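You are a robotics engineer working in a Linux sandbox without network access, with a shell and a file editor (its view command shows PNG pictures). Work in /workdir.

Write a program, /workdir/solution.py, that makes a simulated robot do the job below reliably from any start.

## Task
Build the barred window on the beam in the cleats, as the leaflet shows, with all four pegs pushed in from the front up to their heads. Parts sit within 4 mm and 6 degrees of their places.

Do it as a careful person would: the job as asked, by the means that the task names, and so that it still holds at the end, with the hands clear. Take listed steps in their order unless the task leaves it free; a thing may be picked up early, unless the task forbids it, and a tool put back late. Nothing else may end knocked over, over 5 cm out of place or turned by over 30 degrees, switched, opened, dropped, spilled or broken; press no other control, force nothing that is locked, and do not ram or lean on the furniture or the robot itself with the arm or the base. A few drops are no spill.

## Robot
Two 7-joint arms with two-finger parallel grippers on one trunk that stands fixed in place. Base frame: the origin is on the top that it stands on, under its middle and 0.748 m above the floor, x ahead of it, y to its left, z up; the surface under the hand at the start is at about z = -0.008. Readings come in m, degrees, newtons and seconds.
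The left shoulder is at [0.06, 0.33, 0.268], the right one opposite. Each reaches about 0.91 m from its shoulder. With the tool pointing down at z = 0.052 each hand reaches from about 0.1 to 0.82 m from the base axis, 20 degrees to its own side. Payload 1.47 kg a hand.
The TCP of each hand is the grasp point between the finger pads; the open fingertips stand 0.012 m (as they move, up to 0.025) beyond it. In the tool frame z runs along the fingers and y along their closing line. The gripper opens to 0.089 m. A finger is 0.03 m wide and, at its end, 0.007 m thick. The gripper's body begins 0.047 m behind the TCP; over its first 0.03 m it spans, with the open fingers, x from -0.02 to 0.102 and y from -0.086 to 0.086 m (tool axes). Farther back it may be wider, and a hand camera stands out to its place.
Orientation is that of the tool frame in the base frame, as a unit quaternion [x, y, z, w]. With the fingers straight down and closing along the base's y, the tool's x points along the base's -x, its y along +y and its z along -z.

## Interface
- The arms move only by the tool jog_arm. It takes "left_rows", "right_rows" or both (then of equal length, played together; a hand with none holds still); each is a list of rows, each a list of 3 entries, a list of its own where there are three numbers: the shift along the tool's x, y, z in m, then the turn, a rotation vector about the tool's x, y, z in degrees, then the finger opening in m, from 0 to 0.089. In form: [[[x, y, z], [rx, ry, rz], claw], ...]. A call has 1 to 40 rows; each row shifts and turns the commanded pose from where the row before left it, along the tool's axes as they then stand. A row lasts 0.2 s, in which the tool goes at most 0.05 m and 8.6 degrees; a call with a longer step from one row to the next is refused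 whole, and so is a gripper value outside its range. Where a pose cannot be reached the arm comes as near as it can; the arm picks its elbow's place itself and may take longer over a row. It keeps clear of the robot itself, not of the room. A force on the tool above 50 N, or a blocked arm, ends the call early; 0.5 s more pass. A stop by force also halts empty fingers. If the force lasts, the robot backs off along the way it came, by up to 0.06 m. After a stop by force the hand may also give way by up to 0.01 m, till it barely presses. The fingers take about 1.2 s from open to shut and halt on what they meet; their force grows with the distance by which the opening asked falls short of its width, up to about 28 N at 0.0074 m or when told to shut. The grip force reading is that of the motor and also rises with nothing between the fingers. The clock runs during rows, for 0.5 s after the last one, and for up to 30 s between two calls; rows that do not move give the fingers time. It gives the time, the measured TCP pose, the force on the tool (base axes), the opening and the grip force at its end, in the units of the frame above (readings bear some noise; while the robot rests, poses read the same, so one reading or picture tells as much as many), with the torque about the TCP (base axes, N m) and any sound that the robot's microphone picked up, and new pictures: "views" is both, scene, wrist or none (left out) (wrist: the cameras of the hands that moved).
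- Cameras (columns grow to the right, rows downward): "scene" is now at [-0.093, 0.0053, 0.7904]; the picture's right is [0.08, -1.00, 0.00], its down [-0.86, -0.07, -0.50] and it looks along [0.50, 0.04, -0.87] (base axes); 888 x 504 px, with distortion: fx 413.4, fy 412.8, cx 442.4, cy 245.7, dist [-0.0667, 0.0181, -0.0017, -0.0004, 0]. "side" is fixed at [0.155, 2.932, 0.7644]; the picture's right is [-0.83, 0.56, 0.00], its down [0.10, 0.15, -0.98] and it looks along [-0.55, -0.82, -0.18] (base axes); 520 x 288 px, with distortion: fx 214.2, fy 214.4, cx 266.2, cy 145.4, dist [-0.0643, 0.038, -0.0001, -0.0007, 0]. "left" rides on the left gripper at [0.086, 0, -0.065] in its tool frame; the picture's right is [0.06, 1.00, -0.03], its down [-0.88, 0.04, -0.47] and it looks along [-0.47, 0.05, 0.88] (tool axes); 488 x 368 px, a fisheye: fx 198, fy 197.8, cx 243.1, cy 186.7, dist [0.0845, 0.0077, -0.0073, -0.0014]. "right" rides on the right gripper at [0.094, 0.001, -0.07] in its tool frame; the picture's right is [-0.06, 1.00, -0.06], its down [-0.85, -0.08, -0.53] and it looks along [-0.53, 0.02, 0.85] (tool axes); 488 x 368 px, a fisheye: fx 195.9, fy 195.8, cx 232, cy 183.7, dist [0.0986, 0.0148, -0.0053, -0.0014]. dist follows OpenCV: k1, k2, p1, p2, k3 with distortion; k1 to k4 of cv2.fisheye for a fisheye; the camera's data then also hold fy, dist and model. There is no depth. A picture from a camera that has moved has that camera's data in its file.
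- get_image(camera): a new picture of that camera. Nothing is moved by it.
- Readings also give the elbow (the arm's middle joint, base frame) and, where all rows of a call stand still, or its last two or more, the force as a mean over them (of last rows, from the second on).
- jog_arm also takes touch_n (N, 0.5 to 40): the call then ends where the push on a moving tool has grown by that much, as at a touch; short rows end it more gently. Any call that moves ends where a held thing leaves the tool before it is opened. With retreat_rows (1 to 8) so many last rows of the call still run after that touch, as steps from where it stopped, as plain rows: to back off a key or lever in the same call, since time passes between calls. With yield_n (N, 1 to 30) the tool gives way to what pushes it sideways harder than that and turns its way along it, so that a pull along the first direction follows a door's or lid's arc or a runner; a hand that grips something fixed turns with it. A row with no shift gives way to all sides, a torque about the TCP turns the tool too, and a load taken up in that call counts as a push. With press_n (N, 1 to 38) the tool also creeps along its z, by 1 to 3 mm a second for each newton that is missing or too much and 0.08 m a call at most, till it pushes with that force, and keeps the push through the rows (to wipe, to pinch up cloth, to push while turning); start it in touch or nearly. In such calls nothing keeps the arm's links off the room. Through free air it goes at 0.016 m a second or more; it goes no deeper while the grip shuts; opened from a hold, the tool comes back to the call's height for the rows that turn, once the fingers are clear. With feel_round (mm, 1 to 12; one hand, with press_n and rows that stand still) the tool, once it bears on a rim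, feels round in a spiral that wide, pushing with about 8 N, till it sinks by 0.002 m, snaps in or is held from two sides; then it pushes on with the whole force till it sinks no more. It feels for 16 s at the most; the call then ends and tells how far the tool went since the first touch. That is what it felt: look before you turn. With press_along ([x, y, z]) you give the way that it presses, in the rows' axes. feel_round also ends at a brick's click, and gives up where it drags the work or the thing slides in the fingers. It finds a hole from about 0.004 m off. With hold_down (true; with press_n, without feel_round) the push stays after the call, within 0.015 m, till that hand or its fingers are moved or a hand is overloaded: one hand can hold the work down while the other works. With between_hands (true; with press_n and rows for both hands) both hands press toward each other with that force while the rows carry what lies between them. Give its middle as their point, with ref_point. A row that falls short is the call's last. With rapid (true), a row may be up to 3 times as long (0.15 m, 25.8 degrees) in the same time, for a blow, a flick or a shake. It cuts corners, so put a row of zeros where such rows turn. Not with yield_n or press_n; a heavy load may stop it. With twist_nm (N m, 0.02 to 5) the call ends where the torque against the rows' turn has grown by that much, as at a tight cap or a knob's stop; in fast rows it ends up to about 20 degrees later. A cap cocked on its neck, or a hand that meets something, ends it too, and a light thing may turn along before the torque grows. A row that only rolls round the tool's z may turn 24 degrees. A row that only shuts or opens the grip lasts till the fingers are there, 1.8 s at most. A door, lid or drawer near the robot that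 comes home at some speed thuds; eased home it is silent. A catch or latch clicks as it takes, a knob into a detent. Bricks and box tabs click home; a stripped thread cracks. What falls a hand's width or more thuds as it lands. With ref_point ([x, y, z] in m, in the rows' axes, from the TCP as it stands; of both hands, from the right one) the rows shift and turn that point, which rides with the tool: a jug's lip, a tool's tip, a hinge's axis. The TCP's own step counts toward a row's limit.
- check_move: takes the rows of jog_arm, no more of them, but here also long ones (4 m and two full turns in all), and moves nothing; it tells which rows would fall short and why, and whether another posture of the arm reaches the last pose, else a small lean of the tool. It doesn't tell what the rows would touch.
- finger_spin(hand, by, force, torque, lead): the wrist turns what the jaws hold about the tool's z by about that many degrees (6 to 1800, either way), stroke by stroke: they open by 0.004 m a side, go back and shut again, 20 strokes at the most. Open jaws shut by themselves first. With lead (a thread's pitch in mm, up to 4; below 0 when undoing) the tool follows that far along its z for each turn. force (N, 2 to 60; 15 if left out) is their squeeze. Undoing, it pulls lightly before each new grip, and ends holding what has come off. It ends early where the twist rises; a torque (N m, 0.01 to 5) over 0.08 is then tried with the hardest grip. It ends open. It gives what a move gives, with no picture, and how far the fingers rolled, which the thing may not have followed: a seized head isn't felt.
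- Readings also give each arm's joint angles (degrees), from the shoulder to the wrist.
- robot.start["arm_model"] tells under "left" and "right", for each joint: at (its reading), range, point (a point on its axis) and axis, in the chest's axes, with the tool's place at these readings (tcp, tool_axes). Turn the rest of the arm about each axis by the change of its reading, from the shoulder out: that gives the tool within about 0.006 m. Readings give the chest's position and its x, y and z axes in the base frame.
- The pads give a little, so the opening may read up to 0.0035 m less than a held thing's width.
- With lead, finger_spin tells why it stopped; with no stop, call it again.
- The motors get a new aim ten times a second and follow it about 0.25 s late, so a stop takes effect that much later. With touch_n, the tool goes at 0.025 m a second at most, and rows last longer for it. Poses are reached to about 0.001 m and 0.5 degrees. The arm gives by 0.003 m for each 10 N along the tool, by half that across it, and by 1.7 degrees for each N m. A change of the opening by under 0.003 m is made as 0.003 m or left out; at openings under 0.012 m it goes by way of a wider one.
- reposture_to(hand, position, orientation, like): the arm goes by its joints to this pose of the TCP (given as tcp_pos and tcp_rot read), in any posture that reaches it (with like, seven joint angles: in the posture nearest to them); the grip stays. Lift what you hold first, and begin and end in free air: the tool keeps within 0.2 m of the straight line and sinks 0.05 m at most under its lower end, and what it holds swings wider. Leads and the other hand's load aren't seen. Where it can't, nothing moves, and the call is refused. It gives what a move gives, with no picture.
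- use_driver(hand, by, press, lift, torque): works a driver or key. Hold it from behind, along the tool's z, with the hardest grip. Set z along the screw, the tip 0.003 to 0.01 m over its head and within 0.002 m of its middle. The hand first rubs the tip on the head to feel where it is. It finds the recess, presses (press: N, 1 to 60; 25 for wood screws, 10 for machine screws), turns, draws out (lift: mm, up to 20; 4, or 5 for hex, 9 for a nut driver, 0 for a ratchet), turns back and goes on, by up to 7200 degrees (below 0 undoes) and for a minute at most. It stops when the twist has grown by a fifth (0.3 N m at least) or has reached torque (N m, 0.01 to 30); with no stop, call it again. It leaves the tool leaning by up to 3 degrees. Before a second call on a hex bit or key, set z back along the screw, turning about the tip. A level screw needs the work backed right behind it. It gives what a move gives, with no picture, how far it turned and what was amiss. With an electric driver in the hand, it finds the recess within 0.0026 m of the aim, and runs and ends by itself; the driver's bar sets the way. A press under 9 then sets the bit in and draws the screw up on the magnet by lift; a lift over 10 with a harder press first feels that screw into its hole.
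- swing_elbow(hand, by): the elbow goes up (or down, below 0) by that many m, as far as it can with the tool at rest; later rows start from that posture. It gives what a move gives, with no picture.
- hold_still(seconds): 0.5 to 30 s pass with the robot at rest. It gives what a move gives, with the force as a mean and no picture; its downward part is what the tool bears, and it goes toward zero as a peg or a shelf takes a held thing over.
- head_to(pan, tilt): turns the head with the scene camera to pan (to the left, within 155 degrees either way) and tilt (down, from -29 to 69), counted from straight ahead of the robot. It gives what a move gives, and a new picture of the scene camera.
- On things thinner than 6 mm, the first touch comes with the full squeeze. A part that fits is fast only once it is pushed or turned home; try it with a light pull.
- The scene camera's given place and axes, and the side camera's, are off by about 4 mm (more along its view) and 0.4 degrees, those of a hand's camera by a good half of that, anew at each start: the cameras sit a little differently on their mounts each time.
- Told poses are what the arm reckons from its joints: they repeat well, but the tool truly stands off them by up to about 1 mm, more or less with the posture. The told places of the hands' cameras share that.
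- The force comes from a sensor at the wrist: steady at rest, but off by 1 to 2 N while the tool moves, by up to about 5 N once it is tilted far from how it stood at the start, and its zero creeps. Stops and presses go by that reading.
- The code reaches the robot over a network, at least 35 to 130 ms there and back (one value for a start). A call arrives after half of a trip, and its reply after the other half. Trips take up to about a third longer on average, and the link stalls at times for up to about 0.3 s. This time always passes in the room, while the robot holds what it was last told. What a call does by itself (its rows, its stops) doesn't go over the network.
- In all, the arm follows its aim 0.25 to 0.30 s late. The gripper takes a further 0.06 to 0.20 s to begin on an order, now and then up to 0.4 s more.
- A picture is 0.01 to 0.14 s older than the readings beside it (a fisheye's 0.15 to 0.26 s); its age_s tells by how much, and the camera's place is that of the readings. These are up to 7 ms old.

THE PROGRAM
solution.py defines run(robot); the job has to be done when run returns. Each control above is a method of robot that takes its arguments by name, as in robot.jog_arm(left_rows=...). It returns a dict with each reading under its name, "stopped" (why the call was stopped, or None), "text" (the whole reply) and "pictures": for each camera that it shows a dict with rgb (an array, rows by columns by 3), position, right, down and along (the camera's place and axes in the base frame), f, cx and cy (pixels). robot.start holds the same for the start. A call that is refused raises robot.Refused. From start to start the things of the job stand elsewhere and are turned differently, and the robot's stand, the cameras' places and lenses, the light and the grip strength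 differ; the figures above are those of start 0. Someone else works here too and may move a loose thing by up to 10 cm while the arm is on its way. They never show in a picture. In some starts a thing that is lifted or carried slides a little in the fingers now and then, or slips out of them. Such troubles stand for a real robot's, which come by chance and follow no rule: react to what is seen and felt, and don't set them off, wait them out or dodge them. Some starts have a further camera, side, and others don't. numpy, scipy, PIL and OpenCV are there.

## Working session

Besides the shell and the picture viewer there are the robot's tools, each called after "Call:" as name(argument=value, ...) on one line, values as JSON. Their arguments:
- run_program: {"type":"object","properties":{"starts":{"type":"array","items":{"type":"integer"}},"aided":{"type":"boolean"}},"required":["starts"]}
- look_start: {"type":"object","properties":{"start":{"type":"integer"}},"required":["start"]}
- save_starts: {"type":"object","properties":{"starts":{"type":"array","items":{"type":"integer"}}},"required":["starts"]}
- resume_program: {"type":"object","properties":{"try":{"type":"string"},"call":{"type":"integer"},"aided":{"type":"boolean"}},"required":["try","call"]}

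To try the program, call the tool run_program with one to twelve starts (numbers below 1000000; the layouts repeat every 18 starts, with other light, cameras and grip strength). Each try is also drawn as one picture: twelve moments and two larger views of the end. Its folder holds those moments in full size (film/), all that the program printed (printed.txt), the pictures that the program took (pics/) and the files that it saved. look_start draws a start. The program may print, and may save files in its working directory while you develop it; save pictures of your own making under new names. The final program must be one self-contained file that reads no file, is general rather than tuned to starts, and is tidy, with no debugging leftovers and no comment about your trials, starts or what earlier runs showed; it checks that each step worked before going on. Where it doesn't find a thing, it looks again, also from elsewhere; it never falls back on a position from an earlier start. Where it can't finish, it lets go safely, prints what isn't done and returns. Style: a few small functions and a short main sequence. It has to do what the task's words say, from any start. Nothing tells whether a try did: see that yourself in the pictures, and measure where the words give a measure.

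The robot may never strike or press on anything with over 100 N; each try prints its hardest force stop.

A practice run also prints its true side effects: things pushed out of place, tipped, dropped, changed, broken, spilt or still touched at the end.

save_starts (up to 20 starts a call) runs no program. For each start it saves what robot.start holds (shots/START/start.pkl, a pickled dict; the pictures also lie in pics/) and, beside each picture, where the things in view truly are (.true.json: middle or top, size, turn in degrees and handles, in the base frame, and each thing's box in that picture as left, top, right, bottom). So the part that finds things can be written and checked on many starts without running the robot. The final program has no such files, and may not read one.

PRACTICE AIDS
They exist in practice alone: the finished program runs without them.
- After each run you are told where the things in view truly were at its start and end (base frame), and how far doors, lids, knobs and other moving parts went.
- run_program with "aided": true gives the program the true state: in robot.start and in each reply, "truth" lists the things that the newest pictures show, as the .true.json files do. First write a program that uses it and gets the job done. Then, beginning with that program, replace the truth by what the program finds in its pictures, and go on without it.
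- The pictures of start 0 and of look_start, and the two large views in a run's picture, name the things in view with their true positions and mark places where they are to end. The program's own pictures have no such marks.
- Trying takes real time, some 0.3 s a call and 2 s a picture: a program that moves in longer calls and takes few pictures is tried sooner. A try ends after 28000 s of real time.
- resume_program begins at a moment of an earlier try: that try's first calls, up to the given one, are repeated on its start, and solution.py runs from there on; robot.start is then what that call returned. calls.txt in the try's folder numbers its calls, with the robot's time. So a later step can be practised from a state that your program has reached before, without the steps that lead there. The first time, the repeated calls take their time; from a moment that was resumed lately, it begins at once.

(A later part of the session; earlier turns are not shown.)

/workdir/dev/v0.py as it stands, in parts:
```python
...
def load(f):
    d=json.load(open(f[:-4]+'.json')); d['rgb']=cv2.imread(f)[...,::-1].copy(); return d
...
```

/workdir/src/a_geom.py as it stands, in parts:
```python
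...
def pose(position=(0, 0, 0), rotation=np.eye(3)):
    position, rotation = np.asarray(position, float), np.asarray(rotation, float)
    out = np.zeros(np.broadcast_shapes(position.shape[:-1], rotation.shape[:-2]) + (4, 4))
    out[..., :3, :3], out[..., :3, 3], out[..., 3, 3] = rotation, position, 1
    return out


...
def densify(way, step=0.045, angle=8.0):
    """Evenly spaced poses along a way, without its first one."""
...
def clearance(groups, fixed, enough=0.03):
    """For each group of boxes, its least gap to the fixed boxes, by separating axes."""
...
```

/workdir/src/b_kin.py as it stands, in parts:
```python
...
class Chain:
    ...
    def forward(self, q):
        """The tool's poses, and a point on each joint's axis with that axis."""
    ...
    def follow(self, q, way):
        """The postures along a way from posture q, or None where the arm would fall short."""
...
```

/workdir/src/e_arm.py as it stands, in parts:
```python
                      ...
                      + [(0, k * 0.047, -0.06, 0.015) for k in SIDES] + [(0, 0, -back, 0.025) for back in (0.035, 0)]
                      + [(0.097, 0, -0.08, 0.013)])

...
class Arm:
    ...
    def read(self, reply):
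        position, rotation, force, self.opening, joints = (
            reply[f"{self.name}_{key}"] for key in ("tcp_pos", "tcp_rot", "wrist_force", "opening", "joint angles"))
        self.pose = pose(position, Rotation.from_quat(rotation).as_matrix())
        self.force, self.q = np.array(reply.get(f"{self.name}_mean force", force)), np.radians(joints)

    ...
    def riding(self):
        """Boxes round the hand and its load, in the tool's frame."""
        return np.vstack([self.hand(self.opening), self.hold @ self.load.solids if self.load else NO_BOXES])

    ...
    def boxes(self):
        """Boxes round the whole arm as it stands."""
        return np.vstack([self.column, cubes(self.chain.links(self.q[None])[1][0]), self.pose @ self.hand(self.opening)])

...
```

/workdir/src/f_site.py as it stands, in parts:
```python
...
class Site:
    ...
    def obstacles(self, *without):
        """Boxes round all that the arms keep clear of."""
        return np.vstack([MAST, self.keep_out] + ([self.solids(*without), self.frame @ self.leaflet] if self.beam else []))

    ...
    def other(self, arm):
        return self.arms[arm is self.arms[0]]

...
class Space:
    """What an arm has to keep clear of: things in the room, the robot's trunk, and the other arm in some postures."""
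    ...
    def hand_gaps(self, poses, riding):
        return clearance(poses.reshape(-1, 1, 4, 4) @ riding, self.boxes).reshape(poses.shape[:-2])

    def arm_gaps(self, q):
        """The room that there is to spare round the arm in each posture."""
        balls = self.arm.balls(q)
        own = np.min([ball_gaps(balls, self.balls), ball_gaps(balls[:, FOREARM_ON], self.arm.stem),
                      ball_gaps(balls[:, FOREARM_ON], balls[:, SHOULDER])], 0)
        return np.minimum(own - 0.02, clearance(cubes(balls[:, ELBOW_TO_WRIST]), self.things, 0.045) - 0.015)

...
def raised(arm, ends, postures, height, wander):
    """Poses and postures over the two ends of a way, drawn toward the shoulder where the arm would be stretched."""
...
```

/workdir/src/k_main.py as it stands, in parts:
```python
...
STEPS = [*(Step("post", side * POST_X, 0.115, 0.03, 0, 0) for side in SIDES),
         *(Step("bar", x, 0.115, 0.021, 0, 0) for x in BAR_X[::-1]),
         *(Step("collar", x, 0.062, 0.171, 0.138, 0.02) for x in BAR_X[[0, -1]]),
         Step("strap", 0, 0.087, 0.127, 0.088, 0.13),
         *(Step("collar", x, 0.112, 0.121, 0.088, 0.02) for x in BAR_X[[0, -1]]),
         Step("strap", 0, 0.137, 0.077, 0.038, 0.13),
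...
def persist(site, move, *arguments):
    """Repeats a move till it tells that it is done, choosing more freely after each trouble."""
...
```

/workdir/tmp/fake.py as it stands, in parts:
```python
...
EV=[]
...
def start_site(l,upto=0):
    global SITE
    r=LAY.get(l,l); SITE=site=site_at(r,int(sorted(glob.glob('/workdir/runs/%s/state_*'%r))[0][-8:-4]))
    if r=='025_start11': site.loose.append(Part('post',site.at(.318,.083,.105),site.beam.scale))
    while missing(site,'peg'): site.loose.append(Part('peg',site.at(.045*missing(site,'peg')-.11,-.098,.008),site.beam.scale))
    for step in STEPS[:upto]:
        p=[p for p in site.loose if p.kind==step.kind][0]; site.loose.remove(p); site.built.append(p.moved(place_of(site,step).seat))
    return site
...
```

```bash
cd /workdir && export OMP_NUM_THREADS=1; sed -i 's/(0.097, 0, -0.08, 0.013)/(0.097, 0, -0.08, 0.022)/' src/e_arm.py; cat > tmp/why.py <<'E'
def why(site,arm,goal,posture):
    space=Space(site,arm,site.obstacles(),site.other(arm).q[None]); riding=arm.riding()
    if arm.load: riding=np.vstack([riding,pose(-0.02*goal[2,:3])@arm.hold@arm.load.solids])
    f=lambda *a:print(' '.join(' '.join(map(str,a)).split()).replace('0.','.').replace('. ',' '))
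    f('from',np.degrees(arm.q).round(),arm.aim[:3,3].round(2),'to',np.degrees(posture).round(),goal[:3,3].round(2),'other',np.degrees(site.other(arm).q[:4]).round(),site.other(arm).aim[:3,3].round(2))
    for height in (0,0.1,0.18,0.26,0.33,0.44):
        ends,q,reached=raised(arm,np.array([arm.aim,goal]),np.array([arm.q,posture]),height,0)
        swing=np.linspace(*q,int(np.abs(q[1]-q[0]).max()/0.4)+2)
        way=[arm.aim,ends[0],*arm.chain.forward(swing)[0][1:-1],ends[1],goal]; D=densify(way,0.012,5)
        gaps=space.hand_gaps(D,riding); k=gaps.argmin(); j=clearance(space.boxes[:,None],D[k]@riding).argmin(); i=clearance((D[k]@riding)[:,None],space.boxes).argmin()
        t=arm.chain.follow(arm.q,way); r=None if t is None else space.arm_gaps(t)
        f(' ',height,'' if reached else 'UNREACHED','gap %.0f (%.0f,%.0f) at %d/%d'%(1000*gaps.min(),1000*gaps[0],1000*gaps[-1],k,len(gaps)),'hand',i,'vs',space.boxes[j,:3,3].round(2),'room',None if t is None else '%.0f at %d/%d'%(1000*r.min(),r.argmin(),len(r)))
E
cat > tmp/p1.py <<'E'
__name__='x'
exec(open('/workdir/tmp/fake.py').read()); exec(open('/workdir/tmp/why.py').read())
_tr=travel
def travel(site,arm,goal,posture,*a):
    try: _tr(site,arm,goal,posture,*a)
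    except NoWay:
        if sys._getframe(1).f_code.co_name!='go_to_best':
            print(l,len(site.built),sys._getframe(1).f_code.co_name,arm.name); why(site,arm,goal,posture); raise TimeoutError
        raise
for l,k in eval(sys.argv[1]):
    site=start_site(l,k); EV.clear()
    with suppress(TimeoutError):
        if k==2: persist(site,clear_top_beam)
        else:
            for step in STEPS[k:]: persist(site,build_in,step)
E
(timeout 500 python tmp/p1.py "[(2,15),(5,15),(16,2)]" > tmp/o1.txt &); timeout 500 python tmp/p1.py "[(17,15),(15,15)]"; sleep 30; cat tmp/o1.txt
```

```text
17 15 bring left
from [ 67 -35 -129 158 -162 -34 33.] [.23 .3 .07] to [ -55 12 7 143 29 72 -164.] [.25 .42 .05] other [- 14  77.] [ .6 -.33 .37]
0 gap -37 (8,-5) at 11/72 hand 6 vs [.33 .4 .12] room 20 at 0/25
.1 gap -37 (16,-5) at 18/76 hand 3 vs [.32 .24 .2 ] room 19 at 1/25
.18 gap -36 (17,-5) at 28/96 hand 0 vs [.32 .24 .2 ] room None
.26 gap -5 (17,-5) at 121/122 hand 14 vs [ .36 .24 -.02] room None
.33 gap -5 (17,-5) at 139/140 hand 14 vs [ .36 .24 -.02] room None
.44 gap -5 (17,-5) at 170/171 hand 14 vs [ .36 .24 -.02] room None
15 15 bring right
from [ 78 1 2 62 -21 107 -97.] [.24 .12 .5 ] to [ 74 36 -4 10 -26 43 -81.] [.27 .22 .05] other [-8 14  77.] [.15 .86 .37]
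0 gap -21 (30,-19) at 40/44 hand 1 vs [.13 .32 .27] room -16 at 8/15
.1 gap -19 (30,-19) at 42/43 hand 1 vs [.13 .32 .27] room -14 at 7/13
.18 gap -19 (30,-19) at 42/43 hand 1 vs [.13 .32 .27] room -5 at 9/14
.26 gap -19 (30,-19) at 41/42 hand 1 vs [.13 .32 .27] room -7 at 8/13
.33 gap -19 (30,-19) at 42/43 hand 1 vs [.13 .32 .27] room -6 at 7/12
.44 gap -19 (30,-19) at 41/42 hand 1 vs [.13 .32 .27] room -2 at 11/12
2 16 bring left
from [ 66 24 1 115 -37 47 -68.] [ .25 -.16 .07] to [ 75 63 -5 51 -17 66 -86.] [ .3 -.33 .05] other [-12 14  77.] [-.21 -.8 .37]
0 gap -8 (11,-5) at 13/20 hand 15 vs [ .36 -.16 .02] room -5 at 6/8
.1 gap -5 (14,-5) at 25/26 hand 1 vs [ .12 -.37 .27] room -5 at 8/9
.18 gap -10 (14,-5) at 22/35 hand 3 vs [ .12 -.37 .27] room -8 at 7/11
.26 gap -14 (14,-5) at 29/49 hand 3 vs [ .12 -.37 .27] room -24 at 9/14
.33 gap -14 (14,-5) at 41/56 hand 3 vs [ .12 -.37 .27] room -13 at 10/15
.44 gap -14 (14,-5) at 57/71 hand 3 vs [ .12 -.37 .27] room -14 at 15/20
5 16 bring left
from [ 63 26 14 112 -35 51 -56.] [ .25 -.16 .07] to [ 75 64 -5 5 -17 67 -86.] [ .3 -.34 .05] other [-12 14  77.] [-.21 -.8 .37]
0 gap -15 (10,-15) at 18/20 hand 1 vs [ .12 -.36 .27] room -14 at 7/9
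.1 gap -15 (12,-15) at 24/25 hand 1 vs [ .12 -.36 .27] room -14 at 7/8
.18 gap -16 (12,-15) at 21/34 hand 3 vs [ .12 -.36 .27] room -15 at 7/11
.26 gap -22 (12,-15) at 28/47 hand 3 vs [ .12 -.36 .27] room -33 at 9/14
.33 gap -22 (12,-15) at 41/55 hand 3 vs [ .12 -.36 .27] room -21 at 11/15
.44 gap -19 (12,-15) at 56/70 hand 3 vs [ .12 -.36 .27] room -21 at 15/20
16 2 bring right
from [ 25 -7 -2 148 -4 38 -92.] [ .43 -.3 .1 ] to [ 63 47 - 82  51 -137.] [.35 .24 .06] other [ 2 -11  106.] [.45 .19 .37]
0 gap -90 (20,12) at 23/54 hand 13 vs [ .73 -.31 .1 ] room -10 at 14/17
.1 gap -83 (23,12) at 23/56 hand 13 vs [ .73 -.31 .1 ] room -21 at 12/17
.18 gap -56 (24,12) at 51/70 hand 1 vs [.39 .17 .43] room -58 at 14/20
.26 gap -56 (24,12) at 58/83 hand 1 vs [.39 .17 .43] room -54 at 16/23
.33 gap -45 (24,12) at 64/90 hand 1 vs [.33 .23 .62] room -46 at 17/24
.44 gap -48 (24,12) at 79/104 hand 1 vs [.33 .23 .62] room -43 at 17/28
```

```bash
cd /workdir && wc -l src/* && cat src/a_geom.py src/b_kin.py src/c_shapes.py
```

```text
  151 src/a_geom.py
   91 src/b_kin.py
  160 src/c_shapes.py
  246 src/d_vision.py
  140 src/e_arm.py
  240 src/f_site.py
  153 src/g_survey.py
  136 src/h_plan.py
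  221 src/i_work.py
  160 src/k_main.py
 1698 total
"""Builds the barred window: posts, bars, collars and straps, top beam, pegs.

Parts are found by matching edge models to the hand cameras' pictures. Poses are 4x4 matrices in the
base frame. The window's frame lies under the middle of the bottom beam: x to the right along it,
y to the back, z up.
"""
from collections import namedtuple
from contextlib import suppress
from functools import cached_property
from itertools import product

import cv2
import numpy as np
from scipy.ndimage import maximum_filter1d
from scipy.spatial.transform import Rotation

X, Y, Z = np.eye(3)
CORNERS = np.array(list(product((-1.0, 1.0), repeat=3)))
NO_BOXES, NO_POSTURES = np.zeros((0, 4, 4)), np.zeros((0, 7))
RANDOM = np.random.default_rng(0)


class Trouble(Exception):
    """A step did not work as planned."""


class NoWay(Trouble):
    """No free way or reachable pose was found."""


# ---------------------------------------------------------------- poses and boxes

def best(scored):
    """The item with the highest score, which is its first entry; (0, None) where there is none."""
    return max(scored, key=lambda item: item[0], default=(0, None))


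def unit(v):
    return v / (np.sqrt((v * v).sum(-1, keepdims=True)) + 1e-12)


def pose(position=(0, 0, 0), rotation=np.eye(3)):
    position, rotation = np.asarray(position, float), np.asarray(rotation, float)
    out = np.zeros(np.broadcast_shapes(position.shape[:-1], rotation.shape[:-2]) + (4, 4))
    out[..., :3, :3], out[..., :3, 3], out[..., 3, 3] = rotation, position, 1
    return out


def shift(x=0.0, y=0.0, z=0.0):
    return pose((x, y, z))


def turn(axis, degrees):
    return pose(rotation=Rotation.from_rotvec(np.multiply.outer(np.radians(degrees), axis)).as_matrix())


def twist(v):
    """The pose made of a shift v[:3] and a rotation vector v[3:]."""
    return pose(v[..., :3], Rotation.from_rotvec(v[..., 3:].reshape(-1, 3)).as_matrix().reshape(*v.shape[:-1], 3, 3))


def inverse(T):
    R = np.swapaxes(T[..., :3, :3], -1, -2)
    return pose(-(R @ T[..., :3, 3:])[..., 0], R)


def tidy(T):
    """The same pose without the rounding errors in its rotation."""
    return pose(T[:3, 3], Rotation.from_matrix(T[:3, :3]).as_matrix())


def carry(T, points):
    return points @ np.swapaxes(T[..., :3, :3], -1, -2) + T[..., None, :3, 3]


def rotvec(R):
    return Rotation.from_matrix(R[..., :3, :3]).as_rotvec()


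def apart(A, B):
    """Distance in m and angle in degrees between two poses."""
    return np.linalg.norm(A[:3, 3] - B[:3, 3]), np.degrees(np.linalg.norm(rotvec(inverse(A) @ B)))


def lean(axis):
    """Degrees between a direction and straight up."""
    return np.degrees(np.arccos(np.clip(axis[..., 2], -1, 1)))


def densify(way, step=0.045, angle=8.0):
    """Evenly spaced poses along a way, without its first one."""
    out = []
    for A, B in zip(way, way[1:]):
        distance, degrees = apart(A, B)
        count = int(max(distance / step, degrees / angle)) + 1
        share = np.arange(1, count + 1)[:, None] / count
        out.append(pose(A[:3, 3] + share * (B[:3, 3] - A[:3, 3]),
                        A[:3, :3] @ Rotation.from_rotvec(share * rotvec(inverse(A) @ B)).as_matrix()))
    return np.concatenate(out)


def box(x, y, z):
    """A box with these spans, as the matrix that maps the cube from -1 to 1 onto it."""
    spans = np.array([x, y, z], float)
    return pose(spans.mean(1), np.diag(np.abs(spans[:, 1] - spans[:, 0]) / 2))


def box_parts(boxes):
    half = np.linalg.norm(boxes[..., :3, :3], axis=-2)
    return boxes[..., :3, 3], boxes[..., :3, :3] / half[..., None, :], half


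def clearance(groups, fixed, enough=0.03):
    """For each group of boxes, its least gap to the fixed boxes, by separating axes."""
    def gaps(axes):
        return (np.abs(axes @ (cb[j] - ca[i])[..., None]) - np.abs(axes @ Ra[i]) @ ha[i][..., None]
                - np.abs(axes @ Rb[j]) @ hb[j][..., None]).max((1, 2), initial=-1)

    ca, Ra, ha = box_parts(groups.reshape(-1, 4, 4))
    cb, Rb, hb = box_parts(fixed)
    reach_a, reach_b = (np.abs(Ra) @ ha[..., None])[..., 0], (np.abs(Rb) @ hb[..., None])[..., 0] + enough
    limits = zip(np.hstack([reach_a + ca, reach_a - ca]).T, np.hstack([cb - reach_b, -cb - reach_b]).T.copy())
    i, j = np.nonzero(np.all([high[:, None] > low for high, low in limits], 0))
    near = gaps(Rb[j].transpose(0, 2, 1)) < enough
    i, j, least = i[near], j[near], np.full(len(groups), enough)
    A, B = Ra[i].transpose(0, 2, 1), Rb[j].transpose(0, 2, 1)
    crossed = np.cross(A[:, :, None], B[:, None]).reshape(-1, 9, 3) + 1e-6 * Z
    np.minimum.at(least, i // groups.shape[1], gaps(np.concatenate([A, B, unit(crossed)], 1)))
    return least


def cubes(balls):
    """Boxes that stand for balls, which are rows of centre and radius."""
    return pose(balls[..., :3], 0.9 * balls[..., 3:, None] * np.eye(3))


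def ball_gaps(a, b):
    """The least gaps between groups of balls."""
    squares = ((a[..., :3] ** 2).sum(-1)[..., None] + (b[..., :3] ** 2).sum(-1)[..., None, :]
               - 2 * a[..., :3] @ np.swapaxes(b[..., :3], -1, -2))
    return (np.sqrt(np.abs(squares)) - a[..., 3:] - b[..., None, :, 3]).min((-1, -2))


def hidden(eye, points, boxes, slack=0.002):
    """Which points lie behind one of the boxes, as seen from the eye."""
    to_cube = np.linalg.inv(boxes)[:, :3].astype(np.float32)
    origin, ray = to_cube @ np.float32([*eye, 1])[:, None], to_cube[..., :3] @ np.float32(points - eye).T + 1e-9
    low, high = (-1 - origin) / ray, (1 - origin) / ray
    enter, leave = np.minimum(low, high).max(1), np.maximum(low, high).min(1)
    end = 1 - slack / np.linalg.norm(points - eye, axis=1)
    return ((enter < leave) & (enter > 0) & (enter < end)).any(0)


# ---------------------------------------------------------------- arm kinematics

LINKS = np.array(  # balls along an arm: a joint, offsets from it along the axes of joints 1 to 5, and a radius
    [(1, aside, up, 0, 0, 0, 0.05) for up, aside in [*product((0, 0.06, 0.12), (0, 0.07)), (0.18, 0), (0.24, 0)]]
    + [(3, 0, 0, aside, 0, 0, 0.047) for aside in (0.03, -0.02, -0.07)] + [(5, 0, 0, -0.06, -0.27, 0, 0.048)]
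    + [(5, 0, 0, 0, -back, 0, 0.046) for back in (0.24, 0.18, 0.12, 0.06, 0)] + [(5, 0, 0, 0, 0, -0.045, 0.04)])
SHOULDER, ELBOW, FOREARM_ON, ELBOW_TO_WRIST = slice(6), slice(6, 13), slice(13, None), slice(6, len(LINKS))


class Chain:
    """Kinematics of one arm, for many postures at once (angles in radians)."""

    def __init__(self, model, chest):
        self.rest = np.radians(model["at"])
        self.low, self.high = np.radians(model["range"]).T
        self.low[3] = 0.6  # short of where the elbow is stretched
        self.points = carry(chest, np.array(model["point"]))
        self.axes = unit(np.array(model["axis"])) @ chest[:3, :3].T
        self.tool = chest @ tidy(pose(model["tcp"], np.transpose(model["tool_axes"])))
        self.shoulder = self.points[0]

    def forward(self, q):
        """The tool's poses, and a point on each joint's axis with that axis."""
        T, points, axes = np.tile(np.eye(4), (len(q), 1, 1)), [], []
        for point, axis, angle in zip(self.points, self.axes, (q - self.rest).T):
            points.append(T[:, :3, :3] @ point + T[:, :3, 3])
            axes.append(T[:, :3, :3] @ axis)
            R = Rotation.from_rotvec(angle[:, None] * axis).as_matrix()
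            T = T @ pose(point - R @ point, R)
        return T @ self.tool, np.stack(points, 1), np.stack(axes, 1)

    def links(self, q):
        """The tool's poses, and balls along the arm."""
        T, points, axes = self.forward(q)
        centres = points[:, LINKS[:, 0].astype(int)] + self.axes[0, 2] * LINKS[:, 1:6] @ axes[:, 1:6]
        return T, np.insert(centres, 3, LINKS[:, 6], -1)

    def strain(self, q):
        """How awkward postures are: joints near their ends, the elbow swung out."""
        room = np.minimum(q - self.low, self.high - q)
        return (np.maximum(0, 1 - room / 0.4) ** 2).sum(-1) + 0.5 * q[..., 2] ** 2 + 0.1 * q[..., 4] ** 2

    def solve(self, q, goals, rounds, relax=0.0):
        """Damped least-squares steps toward the goals; gives the postures and how far they miss."""
        low, high = self.low + 0.06, self.high - 0.06
        for left in range(rounds, -1, -1):
            T, points, axes = self.forward(q)
            error = np.hstack([goals[..., :3, 3] - T[:, :3, 3], 0.25 * rotvec(goals @ inverse(T))])
            if not left:
                return q, np.linalg.norm(error, axis=1)
            J = np.concatenate([np.cross(axes, T[:, None, :3, 3] - points), 0.25 * axes], 2).transpose(0, 2, 1)
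            wish = np.zeros_like(q)
            if relax and left > 4:
                slope = (self.strain(q[:, None] + 1e-3 * np.eye(7)) - self.strain(q)[:, None]) / 1e-3
                wish = np.clip(-relax * slope, -0.2, 0.2)
            for _ in range(2):
                rest = error[..., None] - J @ wish[..., None]
                step = wish + (J.transpose(0, 2, 1) @ np.linalg.solve(
                    J @ J.transpose(0, 2, 1) + 1e-4 * np.eye(6), rest))[..., 0]
                J = J * ~(((q <= low) & (step < 0)) | ((q >= high) & (step > 0)))[:, None]
            q = np.clip(q + step / np.maximum(1, np.abs(step).max(1, keepdims=True) / 0.4), low, high)

    def postures(self, goals):
        """For each goal, easy postures with the wrist wound either way, and their strain (inf: no reach).

        Close to the shoulder, the wrist may have to be turned over.
        """
        goals = np.repeat(goals, 2, 0)
        away = goals[:, :3, 3] - 0.25 * goals[:, :3, 2] - self.shoulder
        q, strain, todo = np.zeros((len(goals), 7)), np.full(len(goals), np.inf), np.ones(len(goals), bool)
        for bend in ((-10, 0, 110, 0, 70), (-10, 0, 160, 140, -25), (-10, 0, 160, -140, -25)):
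            seeds = np.radians([(0, *bend, wound) for wound in (-100, 100)] * (len(goals) // 2))
            seeds[:, 0] = np.arctan2(away[:, 1], away[:, 0]) * np.sign(self.axes[0, 2])
            q[todo], miss = self.solve(seeds[todo], goals[todo], 26, relax=0.25)
            strain[todo] = np.where(miss < 0.001, self.strain(q[todo]), np.inf)
            todo = np.isinf(strain) & (np.linalg.norm(away, axis=1) < 0.24)
            if not todo.any():
                break
        return q.reshape(-1, 2, 7), strain.reshape(-1, 2)

    def follow(self, q, way):
        """The postures along a way from posture q, or None where the arm would fall short."""
        trail = [q[None]]
        for goal in densify(way, 0.05, 12):
            q, miss = self.solve(trail[-1], goal, 3)
            if miss[0] > 0.002:
                return None
            trail.append(q)
        return np.concatenate(trail)


# ---------------------------------------------------------------- the kit
# An edge sample is a row of: point, tangent, the normals of its two faces, and a radius. With a radius,
# the point lies on the axis of a round thing and stands for that thing's outline.

def samples(points, tangents, face_a, face_b, radius=0.0):
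    columns = np.broadcast_arrays(points, tangents, face_a, face_b)
    return np.column_stack([*columns, np.broadcast_to(radius, len(points))])


def line(a, b, face_a, face_b, radius=0.0):
    a, b = np.array(a, float), np.array(b, float)
    count = int(np.sqrt(np.linalg.norm(b - a)) * 30) + 1
    return samples(a + (np.arange(count)[:, None] + 0.5) / count * (b - a), unit(b - a), face_a, face_b, radius)


def block_edges(solid):
    centre, _, half = box_parts(solid)
    rows = []
    for (u, v, w), i, j in product([(X, Y, Z), (Y, Z, X), (Z, X, Y)], SIDES, SIDES):
        middle = centre + half * (i * v + j * w)
        rows.append(line(middle - half * u, middle + half * u, i * v, j * w))
    return np.vstack(rows)


def rod_edges(a, b, radius):
    return np.vstack([line(a, b, 0 * X, 0 * X, side * radius) for side in SIDES])


def ring_edges(centre, normal, radius, hole=True, count=10):
    angles = (np.arange(count)[:, None] + 0.5) * 2 * np.pi / count
    radial = np.cos(angles) * X + np.sin(angles) * np.cross(normal, X)
    return samples(centre + radius * radial, np.cross(normal, radial), normal, normal if hole else radial)


def oblong_edges(centre, normal, x, y):
    corners = [centre + i * x * X + j * y * Y for i, j in ((1, 1), (-1, 1), (-1, -1), (1, -1))]
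    return np.vstack([line(a, b, normal, normal) for a, b in zip(corners, corners[1:] + corners[:1])])


SIDES = (-1, 1)
BAR_X = 0.043 * (np.arange(6) - 2.5)
POST_X = 0.165


def beam_shape(half, face, back):
    """A beam with its holes in the face at this height."""
    solid, out = box((-half, half), (-0.025, 0.025), (face, back)), np.sign(face - back) * Z
    edges = [block_edges(solid)] + [ring_edges(x * X + face * Z, out, 0.006) for x in BAR_X]
    edges += [oblong_edges(i * POST_X * X + face * Z, out, 0.0127, 0.0087) for i in SIDES]
    edges += [ring_edges(i * POST_X * X + j * 0.025 * Y + face * Z - 0.016 * out, j * Y, 0.0042)
              for i, j in product(SIDES, SIDES)]
    return edges, [solid]


def post_shape():
    solids = [box((-0.018, 0.018), (-0.025, 0.025), (-0.075, 0.075))]
    solids += [box((-0.0125, 0.0125), (-0.0085, 0.0085), (k * 0.075, k * 0.105)) for k in SIDES]
    edges = [block_edges(solids[0])] + [oblong_edges(k * 0.105 * Z, k * Z, 0.0103, 0.0063) for k in SIDES]
    edges += [line((i * 0.0125, j * 0.0085, k * 0.076), (i * 0.0125, j * 0.0085, k * 0.101), i * X, j * Y)
              for i, j, k in product(SIDES, repeat=3)]
    edges += [ring_edges(j * 0.0085 * Y + k * 0.091 * Z, j * Y, 0.0044, count=6) for j, k in product(SIDES, SIDES)]
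    return edges, solids


def bar_shape():
    edges = [rod_edges(0 * Z, k * 0.092 * Z, 0.006) for k in SIDES]
    edges += [ring_edges(k * 0.096 * Z, k * Z, 0.004, hole=False, count=16) for k in SIDES]
    return edges, [box((-0.006, 0.006), (-0.006, 0.006), (-0.096, 0.096))]


def collar_shape():
    edges = [rod_edges(-0.022 * Z, 0.022 * Z, 0.01)]
    edges += [ring_edges(k * 0.022 * Z, k * Z, 0.01, hole=False, count=14) for k in SIDES]
    edges += [ring_edges(k * 0.022 * Z, k * Z, 0.007, count=6) for k in SIDES]
    return edges, [box((-0.01, 0.01), (-0.01, 0.01), (-0.022, 0.022))]


def strap_shape():
    solid = box((-0.128, 0.128), (-0.0125, 0.0125), (-0.003, 0.003))
    return [block_edges(solid)] + [ring_edges(x * X + k * 0.003 * Z, k * Z, 0.0068)
                                   for x, k in product(BAR_X, SIDES)], [solid]


def peg_shape():
    solids = [box(*[(-0.008, 0.008)] * 3), box((-0.004, 0.004), (0.008, 0.056), (-0.004, 0.004))]
    shaft = [rod_edges(a * Y, b * Y, radius) for a, b, radius in (
        (0.009, 0.028, 0.004), (0.028, 0.046, 0.004), (0.0485, 0.0495, 0.0035), (0.0525, 0.0535, 0.0024))]
    return [block_edges(solids[0]), *shaft, ring_edges(0.056 * Y, Y, 0.0015, hole=False)], solids


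SHAPES = {kind: (np.vstack(edges), np.array(solids)) for kind, (edges, solids) in {
    "beam": beam_shape(0.225, 0.04, 0), "top beam": beam_shape(0.205, -0.02, 0.02), "post": post_shape(),
    "bar": bar_shape(), "collar": collar_shape(), "strap": strap_shape(), "peg": peg_shape()}.items()}

UPRIGHT, LYING = np.eye(4), turn(Y, 90)
RESTS = {"post": [UPRIGHT, LYING, LYING @ turn(Z, 90)], "bar": [UPRIGHT, LYING], "collar": [UPRIGHT, LYING, LYING],
         "strap": [UPRIGHT], "top beam": [UPRIGHT], "peg": [turn(Z, 90)]}
TINTS = {  # log of brightness, of red over green and of green over blue, against the bench
    "post": (-0.2, 0.2, 0.15), "top beam": (-0.1, 0.17, 0.15), "bar": (0, -0.14, -0.12), "collar": (-1, -0.1, -0.18),
    "strap": (-0.8, -0.12, -0.2), "peg": (0.4, -0.03, 0.2)}

FLOORS = np.array([box((-1.5, 1.5), (-1, 1), (-0.1, -0.009)), box((-0.437, 0.437), (-0.126, 0.2), (-0.05, 0))])
FURNITURE = np.array(
    [*FLOORS,                                                                                 # bench and board
     box((-1.5, 1.5), (0.48, 0.6), (0, 1)), box((0.785, 0.9), (-1, 1), (0, 1)),               # walls
     box((-0.415, -0.288), (-0.095, 0.095), (0, 0.04)),                                       # bar rack
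     box((0.287, 0.422), (0.053, 0.113), (0, 0.028)),                                         # post rack
     box((-0.11, 0.11), (-0.077, -0.067), (0, 0.004))]                                        # peg rail
    + [box((i * 0.205, i * 0.238), (-0.039, 0.039), (0, 0.03)) for i in SIDES]                # cleats
    + [box((i * x, i * (x + 0.01)), (0.147, 0.183), (0, 0.014))                               # strap rests
       for i, x in product(SIDES, (0.061, 0.23))]
    + [box((x - 0.004, x + 0.004), (y - 0.004, y + 0.004), (0, 0.014))                        # collar pins
       for x, y in product((0.315, 0.385), (-0.015, -0.08))])


def leaflet(middle, half):
    return shift(middle, 0.24) @ turn(X, -27) @ box((-half, half), (0, 0.2), (0, 0.32))[None]


class Part:
    """A part of the kit, at the kit's scale, where it is believed to be."""

    def __init__(self, kind, at, scale):
        self.kind, self.pose, self.scale = kind, at, scale

    @property
    def centre(self):
        return self.pose[:3, 3]

    @property
    def edges(self):
        return SHAPES[self.kind][0] * np.r_[[self.scale] * 3, [1] * 9, self.scale]

    @property
    def solids(self):
        return np.diag([self.scale] * 3 + [1]) @ SHAPES[self.kind][1]

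    @property
    def corners(self):
        return carry(self.solids, CORNERS).reshape(-1, 3)

    def spine(self, count):
        """Points along the middle of the part."""
        spans = np.ptp(self.corners, axis=0)
        return np.linspace(self.corners.min(0), self.corners.max(0), 2 * count + 1)[1::2] * (spans == spans.max())

    def moved(self, to):
        return Part(self.kind, to, self.scale)

    def boxes(self):
        return self.pose @ self.solids

    def cores(self):
        """Boxes just inside the part, which hide what lies behind it."""
        slim = 0.65 if self.kind in ("bar", "collar", "peg") else 0.9
        half = box_parts(self.solids)[2]
        return self.boxes() * np.pad(np.where(half > 0.02, 1 - 0.001 / half, slim), ((0, 0), (0, 1)),
                                     constant_values=1)[:, None]
```

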